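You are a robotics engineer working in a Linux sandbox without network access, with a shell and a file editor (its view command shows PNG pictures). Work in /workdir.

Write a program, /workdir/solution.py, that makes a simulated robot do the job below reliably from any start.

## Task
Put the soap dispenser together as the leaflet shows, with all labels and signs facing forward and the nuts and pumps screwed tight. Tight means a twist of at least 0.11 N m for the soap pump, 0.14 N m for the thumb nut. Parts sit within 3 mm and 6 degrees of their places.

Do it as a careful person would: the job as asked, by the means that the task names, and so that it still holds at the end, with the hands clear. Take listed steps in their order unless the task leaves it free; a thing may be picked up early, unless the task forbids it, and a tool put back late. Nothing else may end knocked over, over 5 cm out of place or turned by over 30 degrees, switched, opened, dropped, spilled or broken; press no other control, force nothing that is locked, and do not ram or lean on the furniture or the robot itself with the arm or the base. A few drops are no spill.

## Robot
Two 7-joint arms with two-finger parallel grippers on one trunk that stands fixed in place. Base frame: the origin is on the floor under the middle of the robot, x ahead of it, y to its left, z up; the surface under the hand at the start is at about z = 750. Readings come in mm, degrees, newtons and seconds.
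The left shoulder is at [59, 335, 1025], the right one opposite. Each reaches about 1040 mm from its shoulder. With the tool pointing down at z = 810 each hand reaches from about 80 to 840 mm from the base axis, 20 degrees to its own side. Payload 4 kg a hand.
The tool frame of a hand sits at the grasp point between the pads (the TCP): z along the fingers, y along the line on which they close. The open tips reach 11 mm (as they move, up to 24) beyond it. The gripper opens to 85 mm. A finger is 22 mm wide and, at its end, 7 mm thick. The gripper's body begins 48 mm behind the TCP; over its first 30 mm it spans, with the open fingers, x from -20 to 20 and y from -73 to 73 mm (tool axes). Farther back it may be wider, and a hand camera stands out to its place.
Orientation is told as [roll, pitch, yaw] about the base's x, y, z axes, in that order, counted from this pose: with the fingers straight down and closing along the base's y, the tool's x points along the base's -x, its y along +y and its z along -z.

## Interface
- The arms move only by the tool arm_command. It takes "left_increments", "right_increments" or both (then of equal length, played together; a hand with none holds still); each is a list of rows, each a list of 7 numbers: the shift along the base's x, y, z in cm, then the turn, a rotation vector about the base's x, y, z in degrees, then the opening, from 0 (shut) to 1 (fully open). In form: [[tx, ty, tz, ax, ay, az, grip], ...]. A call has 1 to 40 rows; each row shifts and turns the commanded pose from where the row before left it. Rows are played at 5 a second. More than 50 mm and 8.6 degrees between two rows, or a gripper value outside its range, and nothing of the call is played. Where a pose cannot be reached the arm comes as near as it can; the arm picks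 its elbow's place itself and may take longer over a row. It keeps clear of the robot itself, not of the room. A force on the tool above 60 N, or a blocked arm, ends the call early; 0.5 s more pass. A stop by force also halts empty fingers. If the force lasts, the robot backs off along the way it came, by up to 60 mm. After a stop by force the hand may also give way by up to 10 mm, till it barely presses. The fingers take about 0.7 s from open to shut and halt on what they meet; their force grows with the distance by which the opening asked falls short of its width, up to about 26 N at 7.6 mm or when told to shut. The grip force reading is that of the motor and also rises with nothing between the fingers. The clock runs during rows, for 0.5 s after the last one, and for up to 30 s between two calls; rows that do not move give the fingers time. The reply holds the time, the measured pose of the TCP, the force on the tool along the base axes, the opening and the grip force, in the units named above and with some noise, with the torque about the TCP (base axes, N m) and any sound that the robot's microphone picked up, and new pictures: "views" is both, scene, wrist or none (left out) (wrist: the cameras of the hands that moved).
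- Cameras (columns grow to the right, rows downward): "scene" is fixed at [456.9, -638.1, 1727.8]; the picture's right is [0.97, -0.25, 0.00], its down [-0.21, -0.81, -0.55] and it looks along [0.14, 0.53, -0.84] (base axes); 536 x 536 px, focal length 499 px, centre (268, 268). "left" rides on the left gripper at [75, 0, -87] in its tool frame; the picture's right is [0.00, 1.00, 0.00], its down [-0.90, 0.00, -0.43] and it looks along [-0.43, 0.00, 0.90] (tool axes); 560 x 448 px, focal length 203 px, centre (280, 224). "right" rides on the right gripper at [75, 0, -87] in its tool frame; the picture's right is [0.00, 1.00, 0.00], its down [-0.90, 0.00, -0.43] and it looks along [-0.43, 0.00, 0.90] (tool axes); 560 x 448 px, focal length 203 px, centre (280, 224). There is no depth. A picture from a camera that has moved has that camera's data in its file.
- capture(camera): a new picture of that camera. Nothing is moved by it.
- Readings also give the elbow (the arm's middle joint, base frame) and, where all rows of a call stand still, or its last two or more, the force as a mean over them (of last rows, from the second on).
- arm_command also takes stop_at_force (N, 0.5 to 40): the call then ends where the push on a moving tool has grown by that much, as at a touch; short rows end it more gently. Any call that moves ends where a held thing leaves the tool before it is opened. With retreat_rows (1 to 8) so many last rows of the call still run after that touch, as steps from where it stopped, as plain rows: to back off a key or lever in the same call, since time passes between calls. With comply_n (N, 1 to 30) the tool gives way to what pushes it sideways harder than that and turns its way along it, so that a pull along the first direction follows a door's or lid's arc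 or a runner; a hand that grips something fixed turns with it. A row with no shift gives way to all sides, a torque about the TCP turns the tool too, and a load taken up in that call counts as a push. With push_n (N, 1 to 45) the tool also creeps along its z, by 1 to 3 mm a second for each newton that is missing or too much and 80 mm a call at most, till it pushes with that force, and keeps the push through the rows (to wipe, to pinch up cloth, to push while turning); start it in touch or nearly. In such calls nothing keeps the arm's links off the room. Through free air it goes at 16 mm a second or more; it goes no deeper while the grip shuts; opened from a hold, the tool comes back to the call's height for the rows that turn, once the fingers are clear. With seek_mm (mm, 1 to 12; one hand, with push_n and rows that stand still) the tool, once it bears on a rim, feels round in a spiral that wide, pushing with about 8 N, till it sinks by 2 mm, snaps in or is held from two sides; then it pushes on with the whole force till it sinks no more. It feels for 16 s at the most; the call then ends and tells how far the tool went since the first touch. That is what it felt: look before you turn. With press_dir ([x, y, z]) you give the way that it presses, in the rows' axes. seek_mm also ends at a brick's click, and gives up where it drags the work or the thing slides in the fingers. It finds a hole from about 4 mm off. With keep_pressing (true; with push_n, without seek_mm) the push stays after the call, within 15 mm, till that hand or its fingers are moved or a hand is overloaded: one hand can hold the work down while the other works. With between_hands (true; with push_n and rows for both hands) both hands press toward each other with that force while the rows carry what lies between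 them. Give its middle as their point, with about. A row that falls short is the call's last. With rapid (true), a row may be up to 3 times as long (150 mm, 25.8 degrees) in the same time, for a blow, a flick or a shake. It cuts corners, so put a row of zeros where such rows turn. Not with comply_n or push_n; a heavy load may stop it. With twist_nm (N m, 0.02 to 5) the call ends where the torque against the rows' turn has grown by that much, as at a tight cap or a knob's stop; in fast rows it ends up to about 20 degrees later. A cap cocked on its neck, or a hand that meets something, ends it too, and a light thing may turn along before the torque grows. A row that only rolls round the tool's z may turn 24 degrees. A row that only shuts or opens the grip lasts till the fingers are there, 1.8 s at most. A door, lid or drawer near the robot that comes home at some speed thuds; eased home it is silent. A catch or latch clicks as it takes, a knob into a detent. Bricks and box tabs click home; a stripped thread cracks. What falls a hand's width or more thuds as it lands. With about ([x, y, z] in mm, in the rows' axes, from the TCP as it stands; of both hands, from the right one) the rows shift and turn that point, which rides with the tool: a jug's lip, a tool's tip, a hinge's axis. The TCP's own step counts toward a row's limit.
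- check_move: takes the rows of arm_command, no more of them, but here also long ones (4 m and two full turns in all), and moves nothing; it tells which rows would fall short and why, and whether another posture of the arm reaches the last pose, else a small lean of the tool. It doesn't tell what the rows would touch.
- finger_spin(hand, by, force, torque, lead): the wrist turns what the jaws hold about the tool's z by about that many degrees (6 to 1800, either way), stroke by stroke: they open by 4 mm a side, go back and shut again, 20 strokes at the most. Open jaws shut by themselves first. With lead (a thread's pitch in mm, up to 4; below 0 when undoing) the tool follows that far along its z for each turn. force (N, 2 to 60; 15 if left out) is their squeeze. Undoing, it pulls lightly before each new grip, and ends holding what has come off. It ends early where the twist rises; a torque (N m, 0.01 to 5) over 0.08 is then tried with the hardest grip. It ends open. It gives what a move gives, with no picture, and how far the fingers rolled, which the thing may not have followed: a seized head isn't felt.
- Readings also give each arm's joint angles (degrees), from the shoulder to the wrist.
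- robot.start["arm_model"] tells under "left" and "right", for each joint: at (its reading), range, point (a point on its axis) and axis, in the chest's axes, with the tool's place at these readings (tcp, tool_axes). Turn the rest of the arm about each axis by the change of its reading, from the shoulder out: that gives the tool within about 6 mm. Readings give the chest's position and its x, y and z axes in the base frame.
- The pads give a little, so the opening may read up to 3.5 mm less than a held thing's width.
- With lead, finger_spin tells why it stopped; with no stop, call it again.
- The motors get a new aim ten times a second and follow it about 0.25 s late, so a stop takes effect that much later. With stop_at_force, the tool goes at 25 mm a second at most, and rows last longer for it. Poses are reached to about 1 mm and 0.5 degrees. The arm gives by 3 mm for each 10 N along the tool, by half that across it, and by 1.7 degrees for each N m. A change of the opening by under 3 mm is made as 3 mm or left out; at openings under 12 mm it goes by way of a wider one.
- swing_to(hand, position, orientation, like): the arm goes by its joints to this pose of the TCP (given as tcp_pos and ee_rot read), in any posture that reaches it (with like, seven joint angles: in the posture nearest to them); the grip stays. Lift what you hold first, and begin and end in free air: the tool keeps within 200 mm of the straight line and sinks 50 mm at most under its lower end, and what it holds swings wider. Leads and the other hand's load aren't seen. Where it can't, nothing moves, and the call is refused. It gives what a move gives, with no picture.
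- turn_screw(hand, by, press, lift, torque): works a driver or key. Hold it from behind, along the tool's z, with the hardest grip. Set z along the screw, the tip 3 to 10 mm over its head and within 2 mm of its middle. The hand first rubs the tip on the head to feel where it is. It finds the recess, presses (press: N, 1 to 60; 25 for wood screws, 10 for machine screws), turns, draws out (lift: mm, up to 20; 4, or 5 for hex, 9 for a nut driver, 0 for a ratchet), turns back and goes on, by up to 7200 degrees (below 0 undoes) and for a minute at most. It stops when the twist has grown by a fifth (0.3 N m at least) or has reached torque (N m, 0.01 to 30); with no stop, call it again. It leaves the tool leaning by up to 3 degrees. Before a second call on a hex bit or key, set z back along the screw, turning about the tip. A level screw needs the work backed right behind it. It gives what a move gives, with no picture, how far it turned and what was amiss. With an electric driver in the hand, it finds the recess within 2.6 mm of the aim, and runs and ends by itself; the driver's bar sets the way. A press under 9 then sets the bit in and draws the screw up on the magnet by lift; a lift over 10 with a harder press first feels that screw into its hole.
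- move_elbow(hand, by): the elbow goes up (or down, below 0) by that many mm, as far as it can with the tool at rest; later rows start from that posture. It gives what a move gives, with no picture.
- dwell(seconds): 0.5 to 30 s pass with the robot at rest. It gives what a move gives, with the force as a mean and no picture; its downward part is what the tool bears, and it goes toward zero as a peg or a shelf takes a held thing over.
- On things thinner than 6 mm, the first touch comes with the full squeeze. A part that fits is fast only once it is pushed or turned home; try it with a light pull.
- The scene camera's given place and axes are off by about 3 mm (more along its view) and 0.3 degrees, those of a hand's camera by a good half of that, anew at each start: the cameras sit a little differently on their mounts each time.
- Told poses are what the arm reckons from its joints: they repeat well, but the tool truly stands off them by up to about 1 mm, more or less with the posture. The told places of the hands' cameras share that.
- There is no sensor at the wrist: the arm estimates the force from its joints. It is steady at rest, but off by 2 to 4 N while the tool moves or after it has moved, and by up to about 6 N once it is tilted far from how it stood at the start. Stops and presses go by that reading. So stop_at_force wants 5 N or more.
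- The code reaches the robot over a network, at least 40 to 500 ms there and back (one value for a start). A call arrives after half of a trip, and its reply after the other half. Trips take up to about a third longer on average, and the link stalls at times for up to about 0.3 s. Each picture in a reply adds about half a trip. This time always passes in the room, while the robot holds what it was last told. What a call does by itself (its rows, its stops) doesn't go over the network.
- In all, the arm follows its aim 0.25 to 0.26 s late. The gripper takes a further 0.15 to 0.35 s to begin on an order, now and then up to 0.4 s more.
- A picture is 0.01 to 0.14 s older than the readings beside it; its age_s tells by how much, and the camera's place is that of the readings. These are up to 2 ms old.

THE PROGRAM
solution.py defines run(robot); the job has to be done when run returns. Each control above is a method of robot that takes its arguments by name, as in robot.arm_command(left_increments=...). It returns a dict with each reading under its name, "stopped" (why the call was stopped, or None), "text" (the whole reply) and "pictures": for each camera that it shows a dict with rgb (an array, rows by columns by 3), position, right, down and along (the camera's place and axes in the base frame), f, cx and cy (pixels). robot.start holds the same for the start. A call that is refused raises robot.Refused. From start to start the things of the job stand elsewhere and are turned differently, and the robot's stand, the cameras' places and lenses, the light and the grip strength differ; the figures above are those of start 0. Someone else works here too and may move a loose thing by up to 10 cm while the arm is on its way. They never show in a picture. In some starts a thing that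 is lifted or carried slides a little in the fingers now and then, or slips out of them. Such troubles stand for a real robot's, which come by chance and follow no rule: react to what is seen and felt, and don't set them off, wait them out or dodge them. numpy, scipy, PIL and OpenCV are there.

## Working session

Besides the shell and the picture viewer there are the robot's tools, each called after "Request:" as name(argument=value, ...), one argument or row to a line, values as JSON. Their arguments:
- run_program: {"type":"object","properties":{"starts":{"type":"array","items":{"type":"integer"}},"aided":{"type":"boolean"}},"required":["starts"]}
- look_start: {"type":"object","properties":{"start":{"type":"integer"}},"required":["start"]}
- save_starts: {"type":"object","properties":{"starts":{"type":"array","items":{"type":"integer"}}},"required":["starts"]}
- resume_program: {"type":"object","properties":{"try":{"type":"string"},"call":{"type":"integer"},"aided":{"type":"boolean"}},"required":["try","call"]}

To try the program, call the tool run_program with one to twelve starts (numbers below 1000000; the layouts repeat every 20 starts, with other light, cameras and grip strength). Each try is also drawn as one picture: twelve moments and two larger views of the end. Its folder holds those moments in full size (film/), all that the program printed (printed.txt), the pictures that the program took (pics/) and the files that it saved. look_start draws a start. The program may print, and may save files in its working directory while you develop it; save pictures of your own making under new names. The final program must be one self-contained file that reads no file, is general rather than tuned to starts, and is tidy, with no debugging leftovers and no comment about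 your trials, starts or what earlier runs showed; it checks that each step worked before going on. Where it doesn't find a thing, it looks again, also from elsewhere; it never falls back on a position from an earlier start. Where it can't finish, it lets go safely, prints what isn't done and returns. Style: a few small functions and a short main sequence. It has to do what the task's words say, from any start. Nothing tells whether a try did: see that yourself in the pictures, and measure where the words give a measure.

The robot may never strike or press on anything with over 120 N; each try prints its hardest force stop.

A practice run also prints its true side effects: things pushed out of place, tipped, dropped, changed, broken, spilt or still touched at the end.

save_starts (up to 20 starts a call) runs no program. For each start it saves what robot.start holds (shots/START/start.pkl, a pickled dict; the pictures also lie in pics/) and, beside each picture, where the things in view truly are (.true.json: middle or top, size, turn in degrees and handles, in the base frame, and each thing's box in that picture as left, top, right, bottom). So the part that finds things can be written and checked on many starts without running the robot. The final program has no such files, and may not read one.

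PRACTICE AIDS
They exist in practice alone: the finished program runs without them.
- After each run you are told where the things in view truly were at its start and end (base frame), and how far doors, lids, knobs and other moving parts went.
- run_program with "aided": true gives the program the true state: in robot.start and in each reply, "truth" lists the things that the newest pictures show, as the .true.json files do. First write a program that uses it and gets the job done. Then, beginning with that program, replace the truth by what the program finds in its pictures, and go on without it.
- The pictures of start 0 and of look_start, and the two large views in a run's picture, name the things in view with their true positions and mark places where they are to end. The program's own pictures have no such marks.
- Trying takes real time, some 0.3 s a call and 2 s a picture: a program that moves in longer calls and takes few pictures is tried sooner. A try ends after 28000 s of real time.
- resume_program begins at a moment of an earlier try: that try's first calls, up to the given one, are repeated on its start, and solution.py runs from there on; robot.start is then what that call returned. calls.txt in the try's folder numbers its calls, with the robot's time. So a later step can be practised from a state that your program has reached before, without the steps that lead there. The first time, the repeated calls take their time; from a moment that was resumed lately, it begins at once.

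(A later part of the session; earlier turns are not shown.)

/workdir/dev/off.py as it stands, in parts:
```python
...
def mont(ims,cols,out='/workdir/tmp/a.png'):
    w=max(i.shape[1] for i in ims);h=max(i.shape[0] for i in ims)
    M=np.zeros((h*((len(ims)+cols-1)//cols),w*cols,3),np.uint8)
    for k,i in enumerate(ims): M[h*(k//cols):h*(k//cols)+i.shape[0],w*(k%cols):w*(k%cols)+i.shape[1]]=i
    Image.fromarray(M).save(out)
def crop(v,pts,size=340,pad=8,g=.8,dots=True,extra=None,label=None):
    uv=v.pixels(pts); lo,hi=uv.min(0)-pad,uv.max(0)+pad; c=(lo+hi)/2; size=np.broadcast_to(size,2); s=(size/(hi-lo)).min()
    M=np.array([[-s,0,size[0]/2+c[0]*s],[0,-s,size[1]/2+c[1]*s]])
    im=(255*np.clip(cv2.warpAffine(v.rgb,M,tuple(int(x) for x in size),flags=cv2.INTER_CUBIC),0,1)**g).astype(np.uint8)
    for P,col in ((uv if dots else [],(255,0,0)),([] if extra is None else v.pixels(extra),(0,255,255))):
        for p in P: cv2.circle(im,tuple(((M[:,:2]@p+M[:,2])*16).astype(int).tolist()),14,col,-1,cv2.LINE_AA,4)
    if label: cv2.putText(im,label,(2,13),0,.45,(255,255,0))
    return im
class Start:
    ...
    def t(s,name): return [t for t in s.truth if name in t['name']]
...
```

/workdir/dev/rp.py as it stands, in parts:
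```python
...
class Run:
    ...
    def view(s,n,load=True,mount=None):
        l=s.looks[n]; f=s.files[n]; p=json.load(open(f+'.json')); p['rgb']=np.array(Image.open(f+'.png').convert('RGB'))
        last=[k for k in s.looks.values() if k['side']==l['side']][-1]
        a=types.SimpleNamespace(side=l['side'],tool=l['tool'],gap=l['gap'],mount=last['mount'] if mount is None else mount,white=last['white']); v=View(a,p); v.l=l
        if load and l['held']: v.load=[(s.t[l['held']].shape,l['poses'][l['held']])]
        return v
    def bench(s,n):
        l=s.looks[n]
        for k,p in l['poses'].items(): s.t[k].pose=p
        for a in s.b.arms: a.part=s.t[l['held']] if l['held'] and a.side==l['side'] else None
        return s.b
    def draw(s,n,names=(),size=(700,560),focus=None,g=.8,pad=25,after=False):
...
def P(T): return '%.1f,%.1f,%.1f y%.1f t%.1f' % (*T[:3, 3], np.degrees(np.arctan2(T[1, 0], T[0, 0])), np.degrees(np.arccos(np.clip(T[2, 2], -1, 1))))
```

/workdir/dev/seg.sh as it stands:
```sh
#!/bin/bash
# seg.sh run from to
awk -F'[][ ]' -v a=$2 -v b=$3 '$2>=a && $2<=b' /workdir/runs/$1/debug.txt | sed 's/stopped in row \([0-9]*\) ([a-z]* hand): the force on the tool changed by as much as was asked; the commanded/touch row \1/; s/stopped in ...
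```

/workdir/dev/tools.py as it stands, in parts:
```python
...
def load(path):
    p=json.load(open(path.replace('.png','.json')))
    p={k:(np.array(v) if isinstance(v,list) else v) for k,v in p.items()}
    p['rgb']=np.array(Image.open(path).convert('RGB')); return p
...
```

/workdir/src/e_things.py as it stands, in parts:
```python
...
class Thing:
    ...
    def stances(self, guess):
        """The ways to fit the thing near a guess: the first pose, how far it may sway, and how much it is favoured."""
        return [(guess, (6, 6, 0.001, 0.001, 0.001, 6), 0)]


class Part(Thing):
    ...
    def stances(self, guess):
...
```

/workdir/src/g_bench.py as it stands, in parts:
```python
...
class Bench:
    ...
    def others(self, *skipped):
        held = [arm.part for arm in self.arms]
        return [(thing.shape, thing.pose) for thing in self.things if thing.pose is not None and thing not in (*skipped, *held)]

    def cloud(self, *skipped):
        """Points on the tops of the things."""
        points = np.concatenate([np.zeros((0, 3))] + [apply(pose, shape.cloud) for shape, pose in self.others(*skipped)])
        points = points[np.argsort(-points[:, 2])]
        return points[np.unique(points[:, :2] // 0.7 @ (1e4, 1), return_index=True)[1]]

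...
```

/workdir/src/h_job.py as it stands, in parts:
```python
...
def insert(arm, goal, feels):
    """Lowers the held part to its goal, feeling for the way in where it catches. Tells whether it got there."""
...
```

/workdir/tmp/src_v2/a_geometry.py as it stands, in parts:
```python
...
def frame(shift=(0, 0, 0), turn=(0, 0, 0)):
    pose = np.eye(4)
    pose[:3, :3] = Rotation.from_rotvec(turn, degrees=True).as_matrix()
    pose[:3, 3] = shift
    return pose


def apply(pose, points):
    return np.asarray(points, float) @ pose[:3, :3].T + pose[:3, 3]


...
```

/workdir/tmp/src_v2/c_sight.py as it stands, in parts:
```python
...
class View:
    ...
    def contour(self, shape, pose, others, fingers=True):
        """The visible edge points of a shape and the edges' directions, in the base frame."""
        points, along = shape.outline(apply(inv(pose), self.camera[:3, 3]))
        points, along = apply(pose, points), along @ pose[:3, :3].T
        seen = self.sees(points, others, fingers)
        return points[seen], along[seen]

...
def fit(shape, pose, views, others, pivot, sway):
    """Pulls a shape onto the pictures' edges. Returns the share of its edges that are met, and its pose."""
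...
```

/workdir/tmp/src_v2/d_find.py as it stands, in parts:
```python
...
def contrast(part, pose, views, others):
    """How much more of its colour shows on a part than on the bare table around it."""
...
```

```bash
cd /workdir && cat dev/off.py | head -80; cat > tmp/v1.py <<'EOF'
import sys; sys.path.insert(0,'/workdir/dev')
from rp import *
I=[]
for run,n,name in (('034_start4',707,'shampoo sign'),('034_start11',862,'shampoo sign'),('034_start2',937,'body wash sign')):
    R=Run(run)
    I+= [R.draw(n,[],size=(460,360),focus=name,pad=12),R.draw(n,[name],size=(460,360),focus=name,pad=12),R.draw(n,[name],size=(460,360),focus=name,pad=12,after=True)]
    v=R.view(n); b=R.bench(n); t=R.t[name]; o=b.others(t)
    for start,sway,fav in t.stances(t.pose):
        s,p=fit(t.shape,start,[v],o,frame(apply(start,t.middle)),sway); print(run,'%.2f'%s,fav,P(p),'%.2f'%contrast(t,p,[v],o),len(v.contour(t.shape,p,o)[0]))
mont(I,3)
EOF
OMP_NUM_THREADS=1 python3 tmp/v1.py
```

```text
"""offline helpers: exec the sources, load data"""
import sys,pickle,types,glob,json
import numpy as np, cv2
from PIL import Image
np.set_printoptions(precision=2,suppress=True,linewidth=170)
def source(parts,ns):
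    for p in parts: exec(compile(open(glob.glob(f'/workdir/src/{p}_*.py')[0]).read(),p,'exec'),ns)
def mont(ims,cols,out='/workdir/tmp/a.png'):
    w=max(i.shape[1] for i in ims);h=max(i.shape[0] for i in ims)
    M=np.zeros((h*((len(ims)+cols-1)//cols),w*cols,3),np.uint8)
    for k,i in enumerate(ims): M[h*(k//cols):h*(k//cols)+i.shape[0],w*(k%cols):w*(k%cols)+i.shape[1]]=i
    Image.fromarray(M).save(out)
def crop(v,pts,size=340,pad=8,g=.8,dots=True,extra=None,label=None):
    uv=v.pixels(pts); lo,hi=uv.min(0)-pad,uv.max(0)+pad; c=(lo+hi)/2; size=np.broadcast_to(size,2); s=(size/(hi-lo)).min()
    M=np.array([[-s,0,size[0]/2+c[0]*s],[0,-s,size[1]/2+c[1]*s]])
    im=(255*np.clip(cv2.warpAffine(v.rgb,M,tuple(int(x) for x in size),flags=cv2.INTER_CUBIC),0,1)**g).astype(np.uint8)
    for P,col in ((uv if dots else [],(255,0,0)),([] if extra is None else v.pixels(extra),(0,255,255))):
        for p in P: cv2.circle(im,tuple(((M[:,:2]@p+M[:,2])*16).astype(int).tolist()),14,col,-1,cv2.LINE_AA,4)
    if label: cv2.putText(im,label,(2,13),0,.45,(255,255,0))
    return im
class Start:
    def __init__(s,n,ns,tags=None,cal=True):
        Rot=ns['Rotation']; s.n=n; log=pickle.load(open(f'/workdir/data/{n}.pkl','rb')); s.views=[]; s.arms={}; seen={}
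        for tag,r in log:
            for t in r.get('truth',[]):
                if not any(k==t['name'] and np.linalg.norm(np.subtract(u['centre'],t['centre']))<15 for (k,_),u in seen.items()): seen[t['name'],len(seen)]=t
            for side,p in r['pictures'].items():
                if side=='scene': continue
                tool=ns['frame'](r[side+'_tcp_pos'],Rot.from_euler('xyz',r[side+'_ee_rot'],degrees=True).as_rotvec(degrees=True))@ns['frame'](turn=(0,180,0))
                a=s.arms.setdefault(side,types.SimpleNamespace(side=side,mount=ns['frame']((75,0,-87),Rot.from_euler('xyz',[-25.45,0,90],degrees=True).as_rotvec(degrees=True))))
                a.tool,a.gap=tool,r[side+'_finger_gap']
                if tags is None or tag in tags:
                    v=ns['View'](a,p); v.tag=tag; v.gap=a.gap; s.views.append(v)
        s.truth=list(seen.values())
        for h,a in s.arms.items():
            tab=ns['grid'](ns['steps'](330,600,10),ns['steps'](-200,150,10),[750]); V=s.v('survey',h)
            if V: a.white=np.median(np.concatenate([ns['sample'](v.rgb,v.pixels(tab[v.sees(tab,[])])[None])[0] for v in V]),0)
        try:
            M=pickle.load(open('/workdir/tmp/mounts.pkl','rb'))[n]; s.cal={h:m[0] for h,m in M.items()}; s.stand={h:m[1] for h,m in M.items()}
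            if cal:
                for h,a in s.arms.items(): a.mount=s.cal[h]
        except FileNotFoundError: pass
    def t(s,name): return [t for t in s.truth if name in t['name']]
    def v(s,tag,side=None): return [v for v in s.views if v.tag in tag.split() and side in(None,v.arm.side)]
def dims(build,D,items,ns,free=None,sig=2.,reach=1.5,rounds=2):
    """items: (view,pose,others,fingers); build(D,view)->shape. Returns updated D."""
    D=dict(D); free=free or list(D); apply=ns['apply']; inv=np.linalg.inv; D0=dict(D)
    for _ in range(rounds):
        R=[];M=[];W=[]; cache={}
        for v,pose,others,fingers in items:
            def sh(k):
                key=(k,None if fingers else v.gap)
                if key not in cache: cache[key]=build({**D,**({k:D[k]+1e-4} if k else {})},v)
                return cache[key]
            eye=apply(inv(pose),v.camera[:3,3])
            def raw(s):
                p,a,o,r=np.split(s.edges,[3,6,9],1); n=ns['unit'](np.cross(a,p-eye))*np.sign(r); return p+n*abs(r),a,(n*o).sum(1)>=.69*np.linalg.norm(o,axis=1)
            p,a,ok=raw(sh(None)); ok&=~sh(None).hides(eye,p,-.3); ok&=v.sees(apply(pose,p),others,fingers)
            if ok.sum()<4: continue
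            m,w,g=v.match(apply(pose,p[ok]),a[ok]@pose[:3,:3].T,reach); g=g@pose[:3,:3]
            R.append(np.array([(((raw(sh(k))[0]-p)[ok]*g).sum(1)*1e4 if len(sh(k).edges)==len(p) else 0*m) for k in free]).T); M.append(m); W.append(w*.1)
        R,M,W=map(np.concatenate,(R,M,W))
        st=ns['solve'](R,M,W,reach,np.array([D[k]-D0[k] for k in free]),[sig]*len(free))
        for k,d in zip(free,st): D[k]+=d
    print(' '.join(f'{k}={D[k]:.2f}' for k in free),'| med',np.median(abs(M[W>.05])).round(3),len(M))
    return D
034_start4 0.68 0 426.4,366.5,756.2 y-91.6 t10.5 0.86 58
034_start4 0.57 0.07 430.4,367.6,757.4 y-89.5 t0.0 0.88 56
034_start4 0.47 0.13 429.9,371.0,758.0 y-90.0 t0.0 0.94 54
034_start11 0.81 0 324.9,216.3,758.0 y-93.1 t11.7 0.56 76
034_start11 0.71 0.07 329.3,220.4,757.6 y-89.9 t0.0 0.52 54
034_start11 0.54 0.13 329.9,220.5,758.0 y-89.9 t0.0 0.56 54
034_start2 0.83 0 376.1,253.2,758.4 y-86.7 t11.3 0.96 72
034_start2 0.75 0.07 380.4,249.5,758.3 y-89.9 t0.0 0.98 54
034_start2 0.69 0.13 380.4,248.6,758.0 y-89.9 t0.0 0.98 54
```

View /workdir/tmp/a.png

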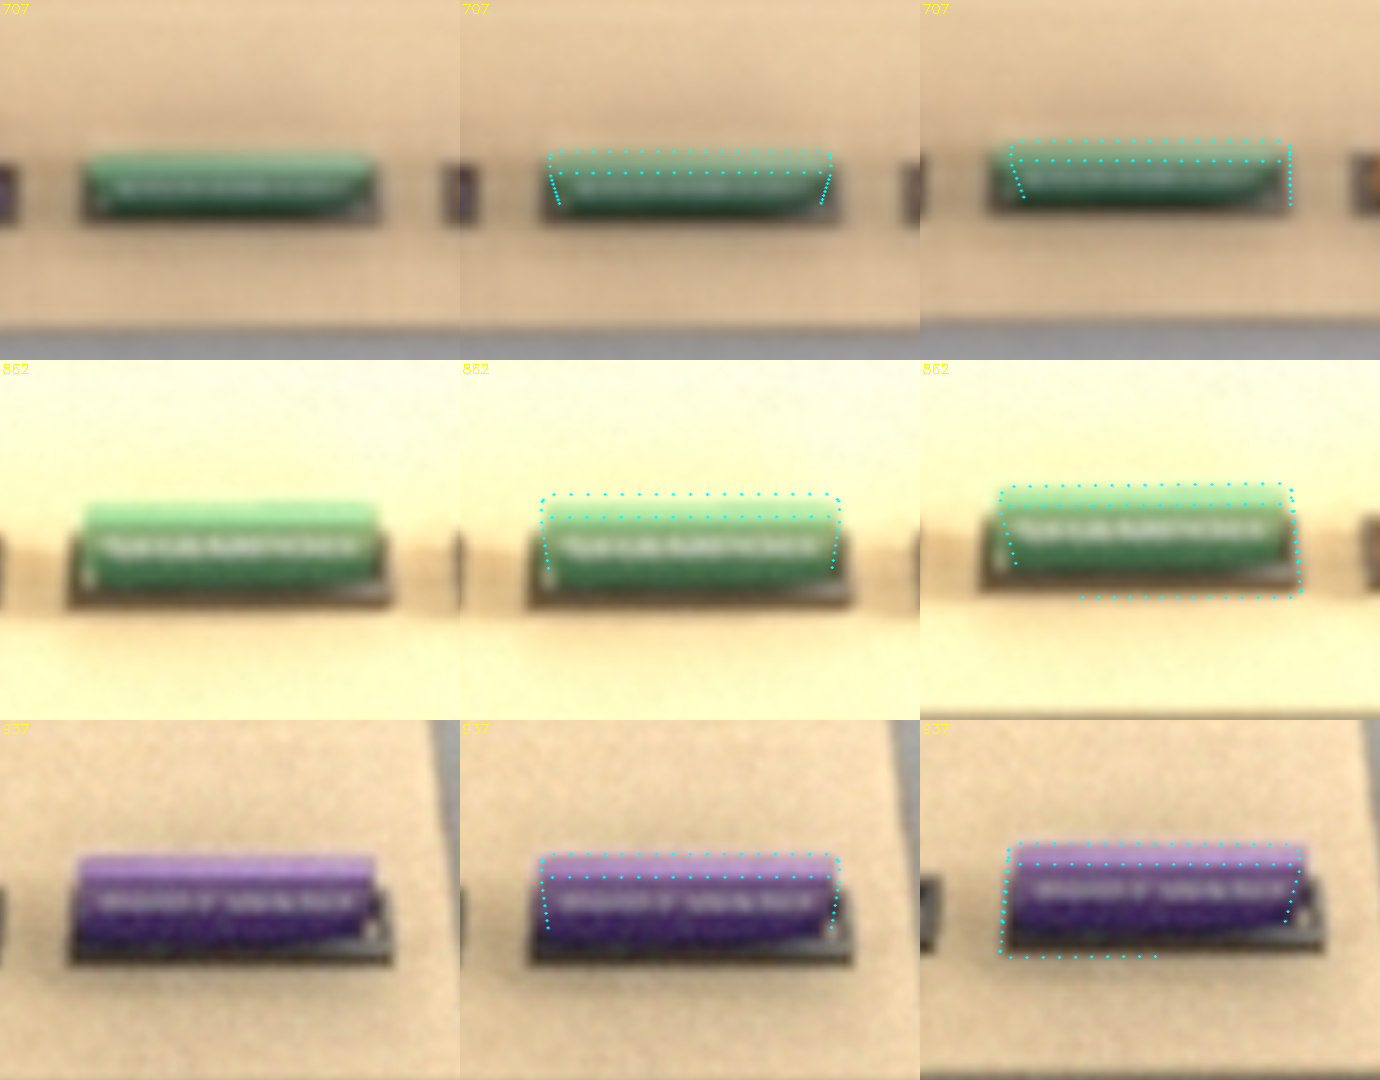

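```bash
cd /workdir && dev/seg.sh 034_start11 920 1060 200 | grep -v "IN_PL\|pump\|nut\|leaflet" | head -70
```

```text
[920 2454s]  look r 352.7,2.6,813.3 lean -18,-16 yaw -48 roll 37/41 held ERR [-0.7  0.4 -0.7] y0 T0
[920 2454s]   find stand 2 v True q 0.63/0.63 n1 329.0,-75.4,750.0 y-137.9 t0.0 ERR [-1.   1.6  0.5] y0 T0 0.2s
[920 2454s]  insert goal 352.9,2.7,794.0 aim err [-0.1  0.  -0.4] [ 0.  -0.1 -0. ]
[921 2458s]    > r touch row 13 [353.1, 2.9, 793.7] F [-0.3, -0.6, -1.5] [-0.01, -0.06, 0.01] gap 52.1
[921 2458s]  inserted True [ 0.2  0.2 -0.3] [ 0.1  0.1 -0.1]
[921 2458s]  let go r 353.1,2.9,793.7 lean -18,-16 yaw -48 roll 36/40 -70.3,-35.0,11.7 y-0.1 t0.1
[926 2469s]  look r 396.8,-48.1,974.0 lean -0,0 yaw 131 roll -85/-97
[928 2477s]  look r 299.0,7.9,973.8 lean 0,0 yaw -9 roll 101/109
[928 2477s]   find stand 2 v True q 0.68/0.68 n1 329.2,-75.5,750.0 y-137.7 t0.0 ERR [-0.8  1.5  0.5] y0 T0 0.2s
[928 2477s]   find shampoo sign 2 v True q 0.63/0.63 n1 355.6,-1.9,761.8 y-135.8 t0.0 ERR [-2.4  1.1 -0.2] y2 T0 0.1s
[928 2477s]   orient shampoo sign False 0/0 0/0 353.6,-0.5,761.1 y-135.9 t5.6 ERR [-5.7  2.2 -1. ] y2 T0
[930 2482s]  look r 387.5,50.3,974.6 lean -0,0 yaw -119 roll 7/6
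[930 2482s]   find stand 3 v True q 0.64/0.64 n1 329.3,-75.6,750.0 y-137.8 t0.0 ERR [-0.7  1.4  0.5] y0 T0 0.3s
[930 2482s]   find shampoo sign 3 v False q 0.00/0.00 n9 353.8,-0.6,761.1 y-136.0 t5.6 ERR [-5.5  2.  -1. ] y2 T0 1.0s
[930 2482s] SURVEY
[934 2492s]  look l 449.9,119.9,1059.8 lean 0,-0 yaw 90 roll -57/-55
[936 2496s]  look l 540.4,260.3,1060.7 lean 0,0 yaw 180 roll 6/14
[938 2501s]  look l 450.4,330.1,1059.5 lean -0,0 yaw -90 roll 85/97
[942 2509s]  look r 449.5,-120.1,1059.5 lean 0,0 yaw -90 roll 57/55
[944 2514s]  look r 539.5,-260.3,1059.4 lean 0,-0 yaw -180 roll -6/-14
[946 2518s]  look r 449.2,-330.5,1058.7 lean 0,-0 yaw 90 roll -85/-97
[946 2518s]   find stand 6 v True q 0.63/0.63 n1 329.4,-75.9,750.0 y-138.1 t0.0 ERR [-0.6  1.1  0.5] y-0 T0 0.4s
[946 2518s]   find stand 6 v True q 0.63/0.63 n1 329.4,-75.9,750.0 y-138.1 t0.0 ERR [-0.6  1.1  0.5] y-0 T0 0.4s
[946 2518s]   find refill board 6 v True q 0.64/0.64 n1 404.3,220.3,750.0 y-90.0 t0.0  0.2s
[946 2518s]   find shampoo sign 6 v True q 0.00/0.67 n4 357.5,-1.1,761.2 y-137.8 t0.0 ERR [-0.5  1.9 -0.8] y0 T0 0.8s
[946 2518s]   find conditioner sign 6 v True q 0.50/0.50 n9 329.4,148.3,758.0 y-90.0 t0.0 ERR [-0.6  0.3 -0. ] y-0 T0 1.8s
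[946 2518s]   find body wash sign 6 v True q 0.52/0.52 n9 329.3,292.3,758.0 y-90.0 t0.0 ERR [-0.7  0.3  0. ] y-0 T0 1.7s
[946 2518s]   orient shampoo sign False 67/-1 67/0 357.5,-1.1,761.1 y-137.8 t0.0 ERR [-0.5  1.9 -0.9] y0 T0
[946 2518s]   orient conditioner sign True 50/0 50/-3 329.4,148.3,758.0 y-90.0 t0.0 ERR [-0.6  0.3 -0. ] y-0 T0
[946 2518s]   orient body wash sign False 52/0 52/-3 329.3,292.3,758.0 y-90.0 t0.0 ERR [-0.7  0.3  0. ] y-0 T0
[948 2528s]  look r 396.2,-46.3,973.7 lean -0,0 yaw 131 roll -86/-97
[950 2535s]  look r 297.6,9.0,973.2 lean -0,-0 yaw -9 roll 98/108
[950 2535s]   find stand 2 v True q 0.68/0.68 n1 329.0,-75.6,750.0 y-137.7 t0.0 ERR [-1.   1.4  0.5] y0 T0 0.2s
[950 2535s]   find shampoo sign 2 v True q 0.67/0.67 n1 355.2,0.7,760.2 y-134.8 t9.5 ERR [-4.8  2.6 -1.9] y3 T0 0.1s
[950 2535s]   orient shampoo sign True 64/0 77/0 357.5,2.8,760.7 y48.0 t16.5 ERR [-3.8  3.5 -1.8] y-174 T0
[950 2535s] PLAN shampoo sign left grip [  0.    6.8  33.3 -24.    0.  -90. ] to refill board 0.0,-75.0,8.0 y0.0 t0.0 rolls -59 19 1.1s
[955 2553s]  look l 346.0,3.7,981.0 lean -8,-31 yaw -46 roll -122/-121
[955 2553s]   find shampoo sign 1 v True q 0.61/0.61 n1 357.3,-2.6,762.0 y42.3 t0.0 ERR [-0.7  0.4  0. ] y-180 T0 0.1s
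[955 2553s] TROUBLE the shampoo sign has been moved @ home_in<approach<pick<advance<persist<assemble
[955 2553s] ===== done shampoo sign False
[955 2553s] ===== conditioner sign
[957 2562s]  look l 367.9,197.8,974.3 lean 0,0 yaw -128 roll 75/84
[959 2569s]  look l 269.4,135.8,974.8 lean 0,0 yaw 12 roll -123/-115
[959 2569s]   find refill board 2 v True q 0.71/0.71 n1 405.0,220.5,750.0 y-90.0 t0.0 ERR [-0.   0.5  0. ] y0 T0 0.1s
[959 2569s]   find conditioner sign 2 v True q 0.52/0.52 n9 330.0,148.5,758.0 y-90.0 t0.0 ERR [-0.   0.5 -0. ] y-0 T0 0.9s
[959 2569s]   orient conditioner sign False 52/-1 52/0 330.0,148.5,758.0 y90.0 t0.0 ERR [-0.   0.5 -0. ] y180 T0
[961 2575s]  look l 361.6,98.5,974.7 lean -0,0 yaw 122 roll -18/-12
[961 2575s]   find refill board 3 v True q 0.70/0.70 n1 405.1,220.7,750.0 y-90.0 t0.0 ERR [0.1 0.7 0. ] y0 T0 0.1s
[961 2575s]   find conditioner sign 3 v True q 0.57/0.57 n1 330.1,148.6,758.0 y90.0 t0.0 ERR [ 0.1  0.6 -0. ] y-180 T0 0.1s
[961 2575s]   orient conditioner sign False 57/0 57/-1 330.1,148.6,758.0 y90.0 t0.0 ERR [ 0.1  0.6 -0. ] y-180 T0
[964 2585s]  look l 311.5,92.2,841.3 lean 0,0 yaw 72 roll -54/-51
[964 2585s]   find refill board 4 v True q 0.69/0.69 n1 405.1,220.4,750.0 y-90.0 t0.0 ERR [0.1 0.4 0. ] y0 T0 0.2s
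[964 2585s]   find conditioner sign 4 v True q 0.61/0.61 n1 330.1,148.3,758.0 y90.0 t0.0 ERR [ 0.1  0.3 -0. ] y-180 T0 0.1s
[964 2585s]   orient conditioner sign False 61/0 61/-1 330.1,148.3,758.0 y90.0 t0.0 ERR [ 0.1  0.3 -0. ] y-180 T0
[968 2597s]  look l 389.2,139.5,842.5 lean -0,-0 yaw 172 roll 21/35
[968 2597s]   find refill board 5 v True q 0.69/0.69 n1 405.0,220.3,750.0 y-90.0 t0.0 ERR [0.  0.3 0. ] y0 T0 0.2s
[968 2597s]   find conditioner sign 5 v True q 0.67/0.67 n1 330.1,148.2,758.0 y90.0 t0.0 ERR [ 0.1  0.2 -0. ] y-180 T0 0.2s
[968 2597s]   orient conditioner sign False 67/-6 67/-1 330.1,148.2,758.0 y-90.0 t0.0 ERR [ 0.1  0.2 -0. ] y0 T0
[972 2610s]  look l 332.7,208.4,843.0 lean -0,0 yaw -93 roll 102/127
[972 2610s]   find refill board 6 v True q 0.70/0.70 n1 404.9,220.3,750.0 y-90.0 t0.0 ERR [-0.1  0.3  0. ] y0 T0 0.2s
[972 2610s]   find conditioner sign 6 v True q 0.70/0.70 n1 330.0,148.1,758.0 y-90.0 t0.0 ERR [-0.   0.1 -0. ] y0 T0 0.2s
[972 2610s]   orient conditioner sign True 70/-1 69/-6 330.0,148.1,758.0 y-90.0 t0.0 ERR [-0.   0.1 -0. ] y0 T0
[972 2610s] PLAN conditioner sign right grip [-0.  -6.8 33.3 24.  -0.  90. ] to stand 0.0,-35.0,12.0 y0.0 t0.0 rolls 68 30 0.2s
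[978 2626s]  look r 322.4,147.4,970.1 lean -0,-24 yaw -0 roll 80/88
[978 2626s]   find conditioner sign 1 v True q 0.62/0.62 n1 329.3,148.9,757.8 y-89.7 t0.0 ERR [-0.7  0.9 -0.2] y0 T0 0.1s
[981 2635s]  look r 322.4,148.7,822.1 lean 0,-24 yaw 0 roll 64/72
[981 2635s]   find conditioner sign 2 v True q 0.76/0.76 n1 329.5,148.3,757.5 y-89.8 t0.0 ERR [-0.5  0.3 -0.5] y0 T0 0.1s
[984 2641s]  picked conditioner sign r 322.7,149.0,804.7 lean 0,-24 yaw 0 roll 62/70 gap 52.1
[987 2646s]  look r 300.6,-44.8,983.5 lean -18,-16 yaw -48 roll 47/49 HOLD change [-0.4  0.1 -0.2] [-0.   0.9 -0.1] held ERR [-0.4 -0.3 -0.6] y0 T0
[987 2646s]   find stand 1 v True q 0.68/0.68 n1 328.6,-75.5,750.0 y-137.8 t0.0 ERR [-1.4  1.5  0.5] y0 T0 0.1s
```

```bash
cd /workdir && dev/seg.sh 034_start5 598 682 180 | grep -v "find stand\|find pump b"; python3 - <<'EOF'
import pickle
c=pickle.load(open('/workdir/runs/034_start5/looks.pkl','rb'))['calls']
for n,name,side,r in c:
    if 640<=n<=670: print(n,r[side+'_tcp_pos'],r[side+'_ee_rot'],r[side+'_ft_force'],r[side+'_ft_torque'],r[side+'_finger_gap'],r[side+'_grip_force'])
EOF
```

```text
[598 1508s]  look r 518.5,-318.6,975.4 lean -0,0 yaw -67 roll 103/104
[598 1508s]   find conditioner pump 2 v True q 0.70/0.70 n1 544.1,-374.2,868.1 y-82.0 t0.0 ERR [ 0.6 -0.3  0.1] y-0 T0 0.2s
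[598 1508s]   orient conditioner pump True 71/0 65/0 65/0 63/0 65/0 65/0 61/0 61/0 60/0 59/0 60/0 58/0 59/0 66/0 66/0 63/0 62/0 67/0 544.1,-374.2,868.1 y-82.0 t0.0 ERR [ 0.6 -0.3  
[598 1508s] IN_PLACE conditioner pump False [347.6  26.7 -13.9] [-0.  -0.  -0.7] 
[598 1508s] IN_PLACE conditioner pump False [347.6  26.7 -13.9] [-0.  -0.  -0.7] 
[598 1508s] PLAN conditioner pump right grip [ -0.    0.   25.6  -0.   -0.  -60. ] to stand 0.0,16.0,138.0 y0.0 t0.0 rolls 35 -5 0.7s
[601 1517s]  look r 543.3,-374.2,971.8 lean 0,0 yaw -142 roll 42/36
[601 1517s]   find conditioner pump 1 v True q 0.65/0.65 n1 544.0,-374.2,868.3 y-82.7 t0.0 ERR [ 0.6 -0.1  0.3] y-1 T0 0.1s
[604 1521s]  look r 544.0,-374.6,950.3 lean 0,0 yaw -142 roll 42/35
[604 1521s]   find conditioner pump 2 v True q 0.65/0.65 n1 544.0,-374.2,868.4 y-82.3 t0.0 ERR [ 0.6 -0.2  0.4] y-0 T0 0.1s
[607 1530s]  picked conditioner pump r 544.2,-374.5,1000.0 lean 0,0 yaw -142 roll 42/36 gap 31.8
[610 1534s]  look r 464.9,-34.7,1072.2 lean 0,-0 yaw -142 roll -1/-3 held ERR [ 0.7  0.3 -0.3] y-1 T0
[613 1539s]  look r 465.6,-33.1,1026.5 lean 0,0 yaw -142 roll -2/-4 held ERR [ 0.8 -0.4  0.1] y-1 T0
[613 1539s]  insert goal 465.4,-33.4,913.5 aim err [-0.2  0.1  0.1] [-0.1  0.2 -0.1]
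[615 1551s]    > r touch row 9  [465.6, -33.0, 921.5] F [-1.6, 0.3, 1.7] [0.2, -0.27, -0.07] gap 31.4
[615 1551s]  inserted False [0.2 0.4 8. ] [-0.4 -0.2  0.1]
[618 1554s]  look r 465.0,-34.1,1073.4 lean 0,0 yaw -141 roll -0/-3 held ERR [ 1.4 -1.3 -1.1] y6 T1
[621 1559s]  look r 465.7,-33.9,1026.4 lean 0,0 yaw -142 roll -1/-4 held ERR [ 1.1 -1.  -1.1] y6 T1
[621 1559s]  insert goal 465.2,-33.8,913.5 aim err [-0.  -0.2  0. ] [ 0.1  0.  -0.2]
[623 1570s]    > r touch row 8  [465.6, -33.7, 921.4] F [-0.2, 0.3, 0.7] [0.17, -0.13, -0.17] gap 31.4
[624 1578s]    > r stopped in row 2 (right hand): it sank and bears again, or is held from two sides; the commanded pos the right tool went since the first touch: [0.0, -2.9, -9.3]
[625 1580s]    > r touch row 5  [466.2, -35.8, 912.0] F [-0.9, 0.1, 1.1] [0.19, -0.17, 0.0] gap 31.4
[625 1580s]  inserted True [ 1.  -2.  -1.5] [ 1.  -0.4 -0.1]
[625 1580s]  let go r 466.2,-35.8,912.0 lean 1,-0 yaw -141 roll -1/-4 1.7,16.9,136.5 y-0.1 t1.0
[630 1588s]  look r 490.2,-90.2,974.5 lean 0,-0 yaw 113 roll -89/-102
[632 1596s]  look r 411.8,-8.4,973.6 lean 0,-0 yaw -26 roll 94/104
[632 1596s]   find conditioner pump 2 v True q 0.70/0.70 n1 464.8,-34.4,887.3 y-86.9 t0.0 ERR [0.4 0.2 0.3] y1 T0 0.2s
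[632 1596s]   orient conditioner pump True 70/0 59/0 52/0 53/0 53/0 55/0 55/0 52/0 54/0 53/0 56/0 57/0 56/0 55/0 55/0 54/0 55/0 55/0 464.9,-34.4,887.4 y-87.0 t0.0 ERR [0.4 0.2 0.4]
[632 1596s] IN_PLACE conditioner pump True [0.1 0.  5.4] [-0.   0.  -5.8] left 720
[632 1596s] IN_PLACE conditioner pump True [0.1 0.  5.4] [-0.   0.  -5.8] left 720
[632 1596s] SCREW conditioner pump
[635 1605s]  look r 464.7,-34.4,970.6 lean -0,0 yaw -177 roll -34/-40
[637 1608s]  look r 464.7,-34.4,970.6 lean -0,0 yaw -177 roll -34/-40
[665 1672s]  let go r 465.3,-33.5,906.3 lean 0,0 yaw 148 roll -41/-76 None
[667 1674s]  screwed r 465.3,-33.8,931.6 lean 0,0 yaw 148 roll -42/-75
[672 1684s]  look r 489.8,-89.3,975.4 lean 0,-0 yaw 114 roll -100/-102
[674 1691s]  look r 411.0,-7.9,974.9 lean -0,-0 yaw -26 roll 78/104
[674 1691s]   find conditioner pump 2 v True q 0.73/0.73 n1 464.5,-34.1,881.2 y-89.0 t0.0 ERR [ 0.  -0.3  0.2] y0 T0 0.2s
[674 1691s]   orient conditioner pump True 73/0 61/0 54/0 55/0 59/0 59/0 58/0 57/0 59/0 58/0 59/0 59/0 60/0 58/0 61/0 59/0 58/0 60/0 464.5,-34.1,881.1 y-89.0 t0.0 ERR [ 0.  -0.3  0
[674 1691s] IN_PLACE conditioner pump True [ 0.  -0.  -0.9] [ 0.   0.  -7.7] left -2
[674 1691s] ===== done conditioner pump True
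[674 1691s] ===== body wash pump
[678 1706s]  look r 530.5,-498.0,974.0 lean 0,0 yaw 65 roll -78/-102
[680 1713s]  look r 539.3,-385.2,974.4 lean -0,0 yaw -75 roll 106/104
[680 1713s]   find body wash pump 2 v True q 0.69/0.69 n1 553.8,-443.5,867.8 y-81.9 t0.0 ERR [ 0.4  0.5 -0.2] y0 T0 0.2s
[680 1713s]   orient body wash pump True 70/0 61/0 56/0 56/0 59/0 58/0 55/0 54/0 57/0 57/0 58/0 55/0 55/0 59/0 59/0 58/0 56/0 61/0 553.8,-443.5,867.7 y-81.8 t0.0 ERR [ 0.4  0.5 -0.
[680 1713s] IN_PLACE body wash pump False [348.1  26.4 -14.3] [ 0.  -0.  -0.5] 
[680 1713s] IN_PLACE body wash pump False [348.1  26.4 -14.3] [ 0.  -0.  -0.5] 
[680 1713s] PLAN body wash pump right grip [  0.    0.   25.6  -0.    0.  -90. ] to stand 70.0,16.0,138.0 y0.0 t0.0 rolls 13 -28 0.6s
640 [465.2, -34.0, 908.6] [0.0, -0.1, 133.6] [0.3, 0.4, -0.3] [0.23, -0.06, -0.16] 31.8 27.6
641 [465.1, -34.1, 908.5] [0.0, -0.1, 133.6] [0.2, -0.2, -0.2] [0.19, -0.03, -0.17] 45.9 0.0
642 [465.0, -34.2, 963.8] [-0.1, -0.1, 133.6] [0.8, 0.0, 0.1] [0.21, 0.1, -0.19] 45.9 0.0
643 [465.8, -35.0, 963.8] [0.0, 0.0, -46.3] [-0.7, -0.4, 0.3] [0.14, -0.19, -0.09] 45.9 0.1
644 [465.5, -34.5, 909.1] [-0.1, -0.1, -46.4] [0.2, -0.9, 0.4] [0.2, -0.13, -0.04] 45.9 0.1
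645 [465.6, -34.5, 909.4] [0.0, -0.1, -46.4] [0.1, -1.0, 0.4] [0.21, -0.13, -0.04] 31.8 27.8
646 [464.9, -33.6, 907.7] [0.0, 0.0, 133.8] [-1.4, 0.2, 2.4] [0.15, 0.12, 0.01] 31.8 27.3
647 [465.3, -34.2, 906.8] [0.0, -0.1, 133.7] [0.0, 0.8, 0.7] [-0.05, 0.09, -0.02] 45.9 0.0
648 [465.7, -34.4, 962.4] [0.2, 0.1, 133.7] [-0.7, 0.0, -0.3] [-0.03, -0.04, -0.07] 45.9 0.2
649 [466.1, -34.2, 961.7] [0.1, -0.1, -46.5] [0.6, 0.3, 0.5] [0.16, -0.08, 0.02] 45.9 0.1
650 [464.7, -34.1, 908.6] [0.1, -0.1, -46.4] [-1.0, 0.7, 0.0] [0.1, -0.07, -0.22] 45.9 0.1
651 [464.6, -34.1, 908.6] [0.1, -0.1, -46.4] [-1.1, 0.7, 0.0] [0.1, -0.09, -0.22] 31.8 28.0
652 [465.1, -33.8, 907.3] [0.1, 0.1, 133.7] [0.8, -1.9, 1.7] [0.13, 0.14, -0.25] 31.8 27.4
653 [465.1, -33.8, 907.3] [0.1, 0.1, 134.1] [0.1, 0.3, 0.5] [0.05, 0.11, -0.23] 45.9 0.1
654 [465.3, -34.5, 962.4] [0.0, 0.1, 134.1] [0.2, -0.1, 0.0] [0.05, -0.04, -0.19] 45.9 0.1
655 [465.5, -34.4, 961.8] [-0.1, -0.2, -45.9] [-0.3, -0.6, 0.8] [0.17, -0.2, -0.16] 45.9 0.1
656 [465.1, -34.3, 908.2] [-0.1, -0.2, -46.0] [-0.4, -1.0, 0.5] [0.28, -0.05, -0.12] 45.9 0.0
657 [465.1, -33.5, 908.5] [0.3, 0.0, -46.0] [-0.1, -0.2, 0.5] [0.13, -0.09, -0.11] 31.8 27.5
658 [465.3, -33.4, 906.7] [0.1, -0.1, 133.7] [-0.5, -1.4, 0.4] [0.27, -0.05, -0.17] 31.8 27.5
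659 [465.3, -33.5, 906.7] [0.1, -0.1, 133.8] [-0.4, -0.8, 0.4] [0.29, -0.07, -0.17] 45.9 0.0
660 [465.0, -33.9, 962.6] [0.1, -0.1, 133.7] [0.0, 0.3, -0.1] [-0.05, 0.0, -0.14] 45.9 0.1
661 [466.0, -34.0, 961.4] [0.1, 0.3, -46.1] [-0.7, -1.0, 0.3] [0.27, -0.11, -0.35] 45.9 0.0
662 [465.5, -33.8, 908.3] [0.0, 0.3, -46.2] [-0.5, 0.2, 1.1] [0.03, -0.05, -0.16] 45.9 0.1
663 [465.4, -33.8, 908.4] [0.1, 0.3, -46.2] [-0.5, 0.4, 1.2] [0.0, -0.07, -0.15] 31.8 27.3
664 [465.1, -33.3, 907.5] [-0.1, -0.1, 148.3] [-0.6, 0.0, 2.0] [0.09, 0.1, 0.0] 31.8 28.0
665 [465.3, -33.5, 906.3] [-0.1, -0.1, 147.8] [-0.3, 0.8, 1.4] [-0.01, 0.0, -0.23] 45.9 0.1
666 [465.3, -33.5, 906.4] [-0.1, -0.1, 147.8] [-0.3, 0.8, 1.4] [-0.02, 0.0, -0.23] 45.9 0.0
667 [465.3, -33.8, 931.6] [-0.1, -0.1, 147.8] [-0.5, 0.7, 0.5] [-0.13, -0.18, -0.35] 45.9 0.0
668 [465.4, -33.8, 971.7] [-0.2, -0.1, 147.8] [-0.3, -0.1, -0.1] [0.12, -0.1, -0.18] 45.9 0.0
669 [465.6, -34.3, 1031.2] [-0.2, -0.1, 147.8] [-0.2, -0.3, 0.4] [0.16, -0.17, -0.11] 84.7 0.1
670 [465.4, -34.7, 1031.0] [-0.3, -0.1, 147.8] [-0.6, 0.2, -0.1] [0.17, -0.09, -0.03] 84.7 0.1
```

```bash
cd /workdir && for s in 2 4 5 11 16; do echo $s; grep -E "IN_PLACE .*(pump|nut) True" runs/034_start$s/debug.txt | uniq | cut -c1-130; done
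```

```text
2
[277 765s] IN_PLACE left thumb nut True [-0.   0.   5.9] [  0.   -0.  134.2] left 2115
[369 964s] IN_PLACE left thumb nut True [-0.   0.  -0.2] [  0.   0. 178.] left -84
[415 1092s] IN_PLACE right thumb nut True [ 0.1 -0.2  6.2] [ -0.    0.  101.7] left 2230
[508 1299s] IN_PLACE right thumb nut True [ 0.  -0.1  0.3] [-0.   0.  32.1] left 93
[536 1374s] IN_PLACE shampoo pump True [-0.1 -0.   5.6] [ 0.   0.  -0.7] left 720
[578 1474s] IN_PLACE shampoo pump True [-0. -0. -1.] [ 0.  -0.  -2.3] left -2
[618 1584s] IN_PLACE conditioner pump True [-0.1 -1.1  5.9] [-0.  -0.  -2.1] left 720
[660 1683s] IN_PLACE conditioner pump True [ 0.  -0.1 -0.8] [ 0. -0. -3.] left -1
[690 1764s] IN_PLACE body wash pump True [-0.1  0.1  5.5] [ 0.   0.  -1.4] left 720
[736 1872s] IN_PLACE body wash pump True [ 0.  -0.1 -0.5] [-0.   0.  -0.6] left 1
4
[236 675s] IN_PLACE left thumb nut True [ 0.1 -0.1  6. ] [   0.    -0.  -176.9] left 2159
[337 907s] IN_PLACE left thumb nut True [ 0.1 -0.2 -0.3] [   0.    -0.  -173.9] left -102
[368 998s] IN_PLACE right thumb nut True [ 0.  -0.   6.4] [  0.   -0.  -47.2] left 2297
[466 1217s] IN_PLACE right thumb nut True [ 0.1 -0.   0.4] [ -0.    0.  178.6] left 134
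[496 1299s] IN_PLACE shampoo pump True [0.1 0.  5.3] [0.  0.  0.6] left 720
[536 1399s] IN_PLACE shampoo pump True [ 0. -0. -1.] [-0.  -0.  -1.5] left -2
[574 1505s] IN_PLACE conditioner pump True [ 0.1 -0.   5.7] [-0.  -0.   0.7] left 720
[616 1609s] IN_PLACE conditioner pump True [ 0.9 -0.9 -0.7] [-0.  -0.  -4.3] left -5
[648 1699s] IN_PLACE body wash pump True [ 0.1 -0.   5.6] [-0.  -0.   0.5] left 720
[690 1804s] IN_PLACE body wash pump True [ 0.1 -0.1 -1.2] [ 0.  -0.  -1.5] left -2
5
[234 650s] IN_PLACE left thumb nut True [ 0.  -0.   5.6] [ -0.   -0.  135.4] left 2019
[332 868s] IN_PLACE left thumb nut True [-0.  -0.1  0.1] [ -0.   -0.  -84.4] left 27
[420 1097s] IN_PLACE right thumb nut True [ 0.  -0.   5.8] [ 0.  -0.  -2.1] left 2095
[512 1289s] IN_PLACE right thumb nut True [ 0.   0.  -0.3] [ 0.   0.  60.8] left -103
[550 1391s] IN_PLACE shampoo pump True [-0.1 -0.1  5.5] [ 0.   0.  -2.4] left 720
[592 1488s] IN_PLACE shampoo pump True [-0.  -0.1 -1. ] [ 0.  -0.  -2.1] left 0
[632 1596s] IN_PLACE conditioner pump True [0.1 0.  5.4] [-0.   0.  -5.8] left 720
[674 1691s] IN_PLACE conditioner pump True [ 0.  -0.  -0.9] [ 0.   0.  -7.7] left -2
[712 1793s] IN_PLACE body wash pump True [ 0.1 -0.   5.5] [0. 0. 1.] left 720
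[754 1887s] IN_PLACE body wash pump True [ 0.1 -0.1 -0.8] [ 0.  -0.  -1.6] left -3
11
[370 1052s] IN_PLACE left thumb nut True [ 0.  -0.1  5.9] [ -0.    0.  -42.4] left 2142
[462 1249s] IN_PLACE left thumb nut True [0.  0.  0.4] [ -0.   -0.  -22.5] left 128
[501 1359s] IN_PLACE right thumb nut True [ 0.  -0.2  6.1] [   0.    -0.  -174.3] left 2207
[601 1594s] IN_PLACE right thumb nut True [ 0. -0. -0.] [ -0.    0.  138.2] left -9
[629 1670s] IN_PLACE shampoo pump True [0.1 0.1 5.2] [-0.   0.  -1.6] left 720
[671 1770s] IN_PLACE shampoo pump True [-0.  -0.  -1.1] [ 0.  -0.  -3.3] left -2
[713 1898s] IN_PLACE conditioner pump True [ 0.1 -0.1  5.6] [ -0.   -0.  -10.2] left 720
[757 2001s] IN_PLACE conditioner pump True [ 0.1 -0.  -0.8] [-0.  -0.  -8.4] left 2
[797 2116s] IN_PLACE body wash pump True [ 0.1 -0.   5.2] [-0.  -0.  -0.7] left 720
[841 2224s] IN_PLACE body wash pump True [ 0.  -0.  -0.6] [-0.  -0.  -2.1] left -1
16
[232 618s] IN_PLACE left thumb nut True [-0.3 -1.1  6.5] [  -0.   -0. -132.] left 2353
[332 830s] IN_PLACE left thumb nut True [ 0.1 -0.1 -1.1] [-0.  -0.  33.5] left -394
[368 900s] IN_PLACE left thumb nut True [ 0.5  0.4 -0.9] [-0.   0.  33.4] left -339
[404 973s] IN_PLACE left thumb nut True [ 0.9  0.  -1.2] [-0.  0. 33.] left -418
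[433 1040s] IN_PLACE right thumb nut True [-0.2 -0.9  6.7] [-0.   0.  46.6] left 2394
[529 1236s] IN_PLACE right thumb nut True [-0.1 -0.8  0.5] [ -0.    0.  172.2] left 186
[567 1336s] IN_PLACE shampoo pump True [-0.2 -1.6  6.1] [-0.   0.   2.4] left 720
[609 1426s] IN_PLACE shampoo pump True [-0.8 -1.   0.5] [-0.   0.   1.7] left -1
[647 1526s] IN_PLACE conditioner pump True [-1.1 -1.   5.7] [-0.   0.   1.5] left 720
[689 1618s] IN_PLACE conditioner pump True [ 0.  -0.2 -0.6] [ 0.  -0.  -0.4] left -2
[717 1694s] IN_PLACE body wash pump True [ 0.  -0.1  6.1] [-0.  -0.   1.6] left 720
[757 1780s] IN_PLACE body wash pump True [-0.  -0.2 -0.3] [-0.  -0.  -0.8] left -2
```

```bash
cd /workdir && dev/seg.sh 034_start5 340 362 180; cat > tmp/v1.py <<'EOF'
import sys; sys.path.insert(0,'/workdir/dev')
from rp import *
I=[]
def held(R,n,size=(345,300)):
    v=R.view(n,False); l=R.looks[n]; t=R.t[l['held']]; F=apply(l['tool']@l['before'],t.shape.cloud[t.shape.cloud[:,2]>=0])
    return [crop(v,F,size,14,.7,False,v.contour(t.shape,l['tool']@h,[])[0],str(n)) for h in (l['before'],l['hold'])]
for run,ns_ in (('034_start5',(354,357,613,621)),('034_start2',(387,)),('034_start11',(691,))):
    R=Run(run)
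    for n in ns_:
        if n not in R.looks: n=min(R.looks,key=lambda k:abs(k-n))
        I+=held(R,n)
mont(I,4)
EOF
OMP_NUM_THREADS=1 python3 tmp/v1.py
```

```text
[340 893s]  look r 457.2,-197.2,974.7 lean 0,-0 yaw -44 roll 106/109
[340 893s]   find right thumb nut 2 v True q 0.87/0.87 n1 500.1,-239.2,749.1 y-0.8 t0.0 ERR [ 0.1 -1.2 -0.9] y118 T0 0.1s
[340 893s]   orient right thumb nut True 87/0 87/0 81/-6 61/0 63/-2 53/0 55/0 53/0 64/0 68/0 68/0 64/0 55/0 70/0 60/0 500.1,-239.2,748.9 y-0.4 t0.0 ERR [ 0.1 -1.2 -1.1] y119 T0
[340 893s] IN_PLACE right thumb nut False [  82.5    4.2 -127.1] [-0.  -0.  81.1] 
[340 893s] IN_PLACE right thumb nut False [  82.5    4.2 -127.1] [-0.  -0.  81.1] 
[340 893s] PLAN right thumb nut left grip [-12.   -2.1  26.3   7.8 -44.3  10. ] to stand 125.0,16.0,132.5 y45.0 t0.0 rolls -66 -66 2.0s
[345 910s]  look l 486.5,-241.6,973.3 lean 8,-44 yaw 10 roll -81/-84
[345 910s]   find right thumb nut 1 v True q 0.82/0.82 n1 500.1,-238.9,749.8 y0.0 t0.0 ERR [ 0.1 -0.9 -0.2] y119 T0 0.0s
[348 920s]  look l 487.6,-241.5,802.7 lean 8,-44 yaw 10 roll -66/-68
[348 920s]   find right thumb nut 2 v True q 0.85/0.85 n1 499.5,-239.0,750.8 y0.6 t0.0 ERR [-0.5 -1.   0.8] y120 T0 0.1s
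[351 924s]  picked right thumb nut l 487.5,-241.3,783.9 lean 8,-44 yaw 11 roll -64/-67 gap 21.8
[354 929s]  look l 472.3,-153.0,976.1 lean -20,-40 yaw -26 roll -83/-86 held ERR [-0.6 -0.5  0.6] y120 T0
[354 929s]   find stand 1 v True q 0.74/0.74 n1 449.3,-37.4,750.0 y-81.7 t0.0 ERR [-0.7 -1.4  0.5] y-1 T0 0.0s
[357 935s]  look l 471.7,-152.7,922.2 lean -20,-40 yaw -27 roll -69/-70 HOLD change [ 3.4  0.  -1.4] [-0.   6.8  0. ] held ERR [-2.6  0.9 -0.8] y119 T0
[357 935s]   find stand 2 v True q 0.79/0.79 n1 449.3,-37.0,750.0 y-81.7 t0.0 ERR [-0.7 -1.   0.5] y-1 T0 0.1s
[357 935s]  insert goal 472.3,-152.8,909.2 aim err [-0.2  0.3  0.3] [-0.   0.2 -0. ]
[358 938s]    > l touch row 10  [472.4, -153.6, 910.2] F [-1.0, 0.9, 3.2] [0.14, 0.26, -0.22] gap 21.8
[358 938s]  inserted True [ 0.1 -0.8  1. ] [-0.2 -0.4  0. ]
[358 938s]  let go l 472.4,-153.6,910.2 lean -24,-47 yaw -27 roll -48/-45 125.9,16.2,133.6 y45.0 t0.4
[359 939s]    > l  heard: thud [471.7, -153.1, 910.4] F [-0.1, 0.7, 3.7] [0.21, 0.23, -0.28] gap 31.8
```

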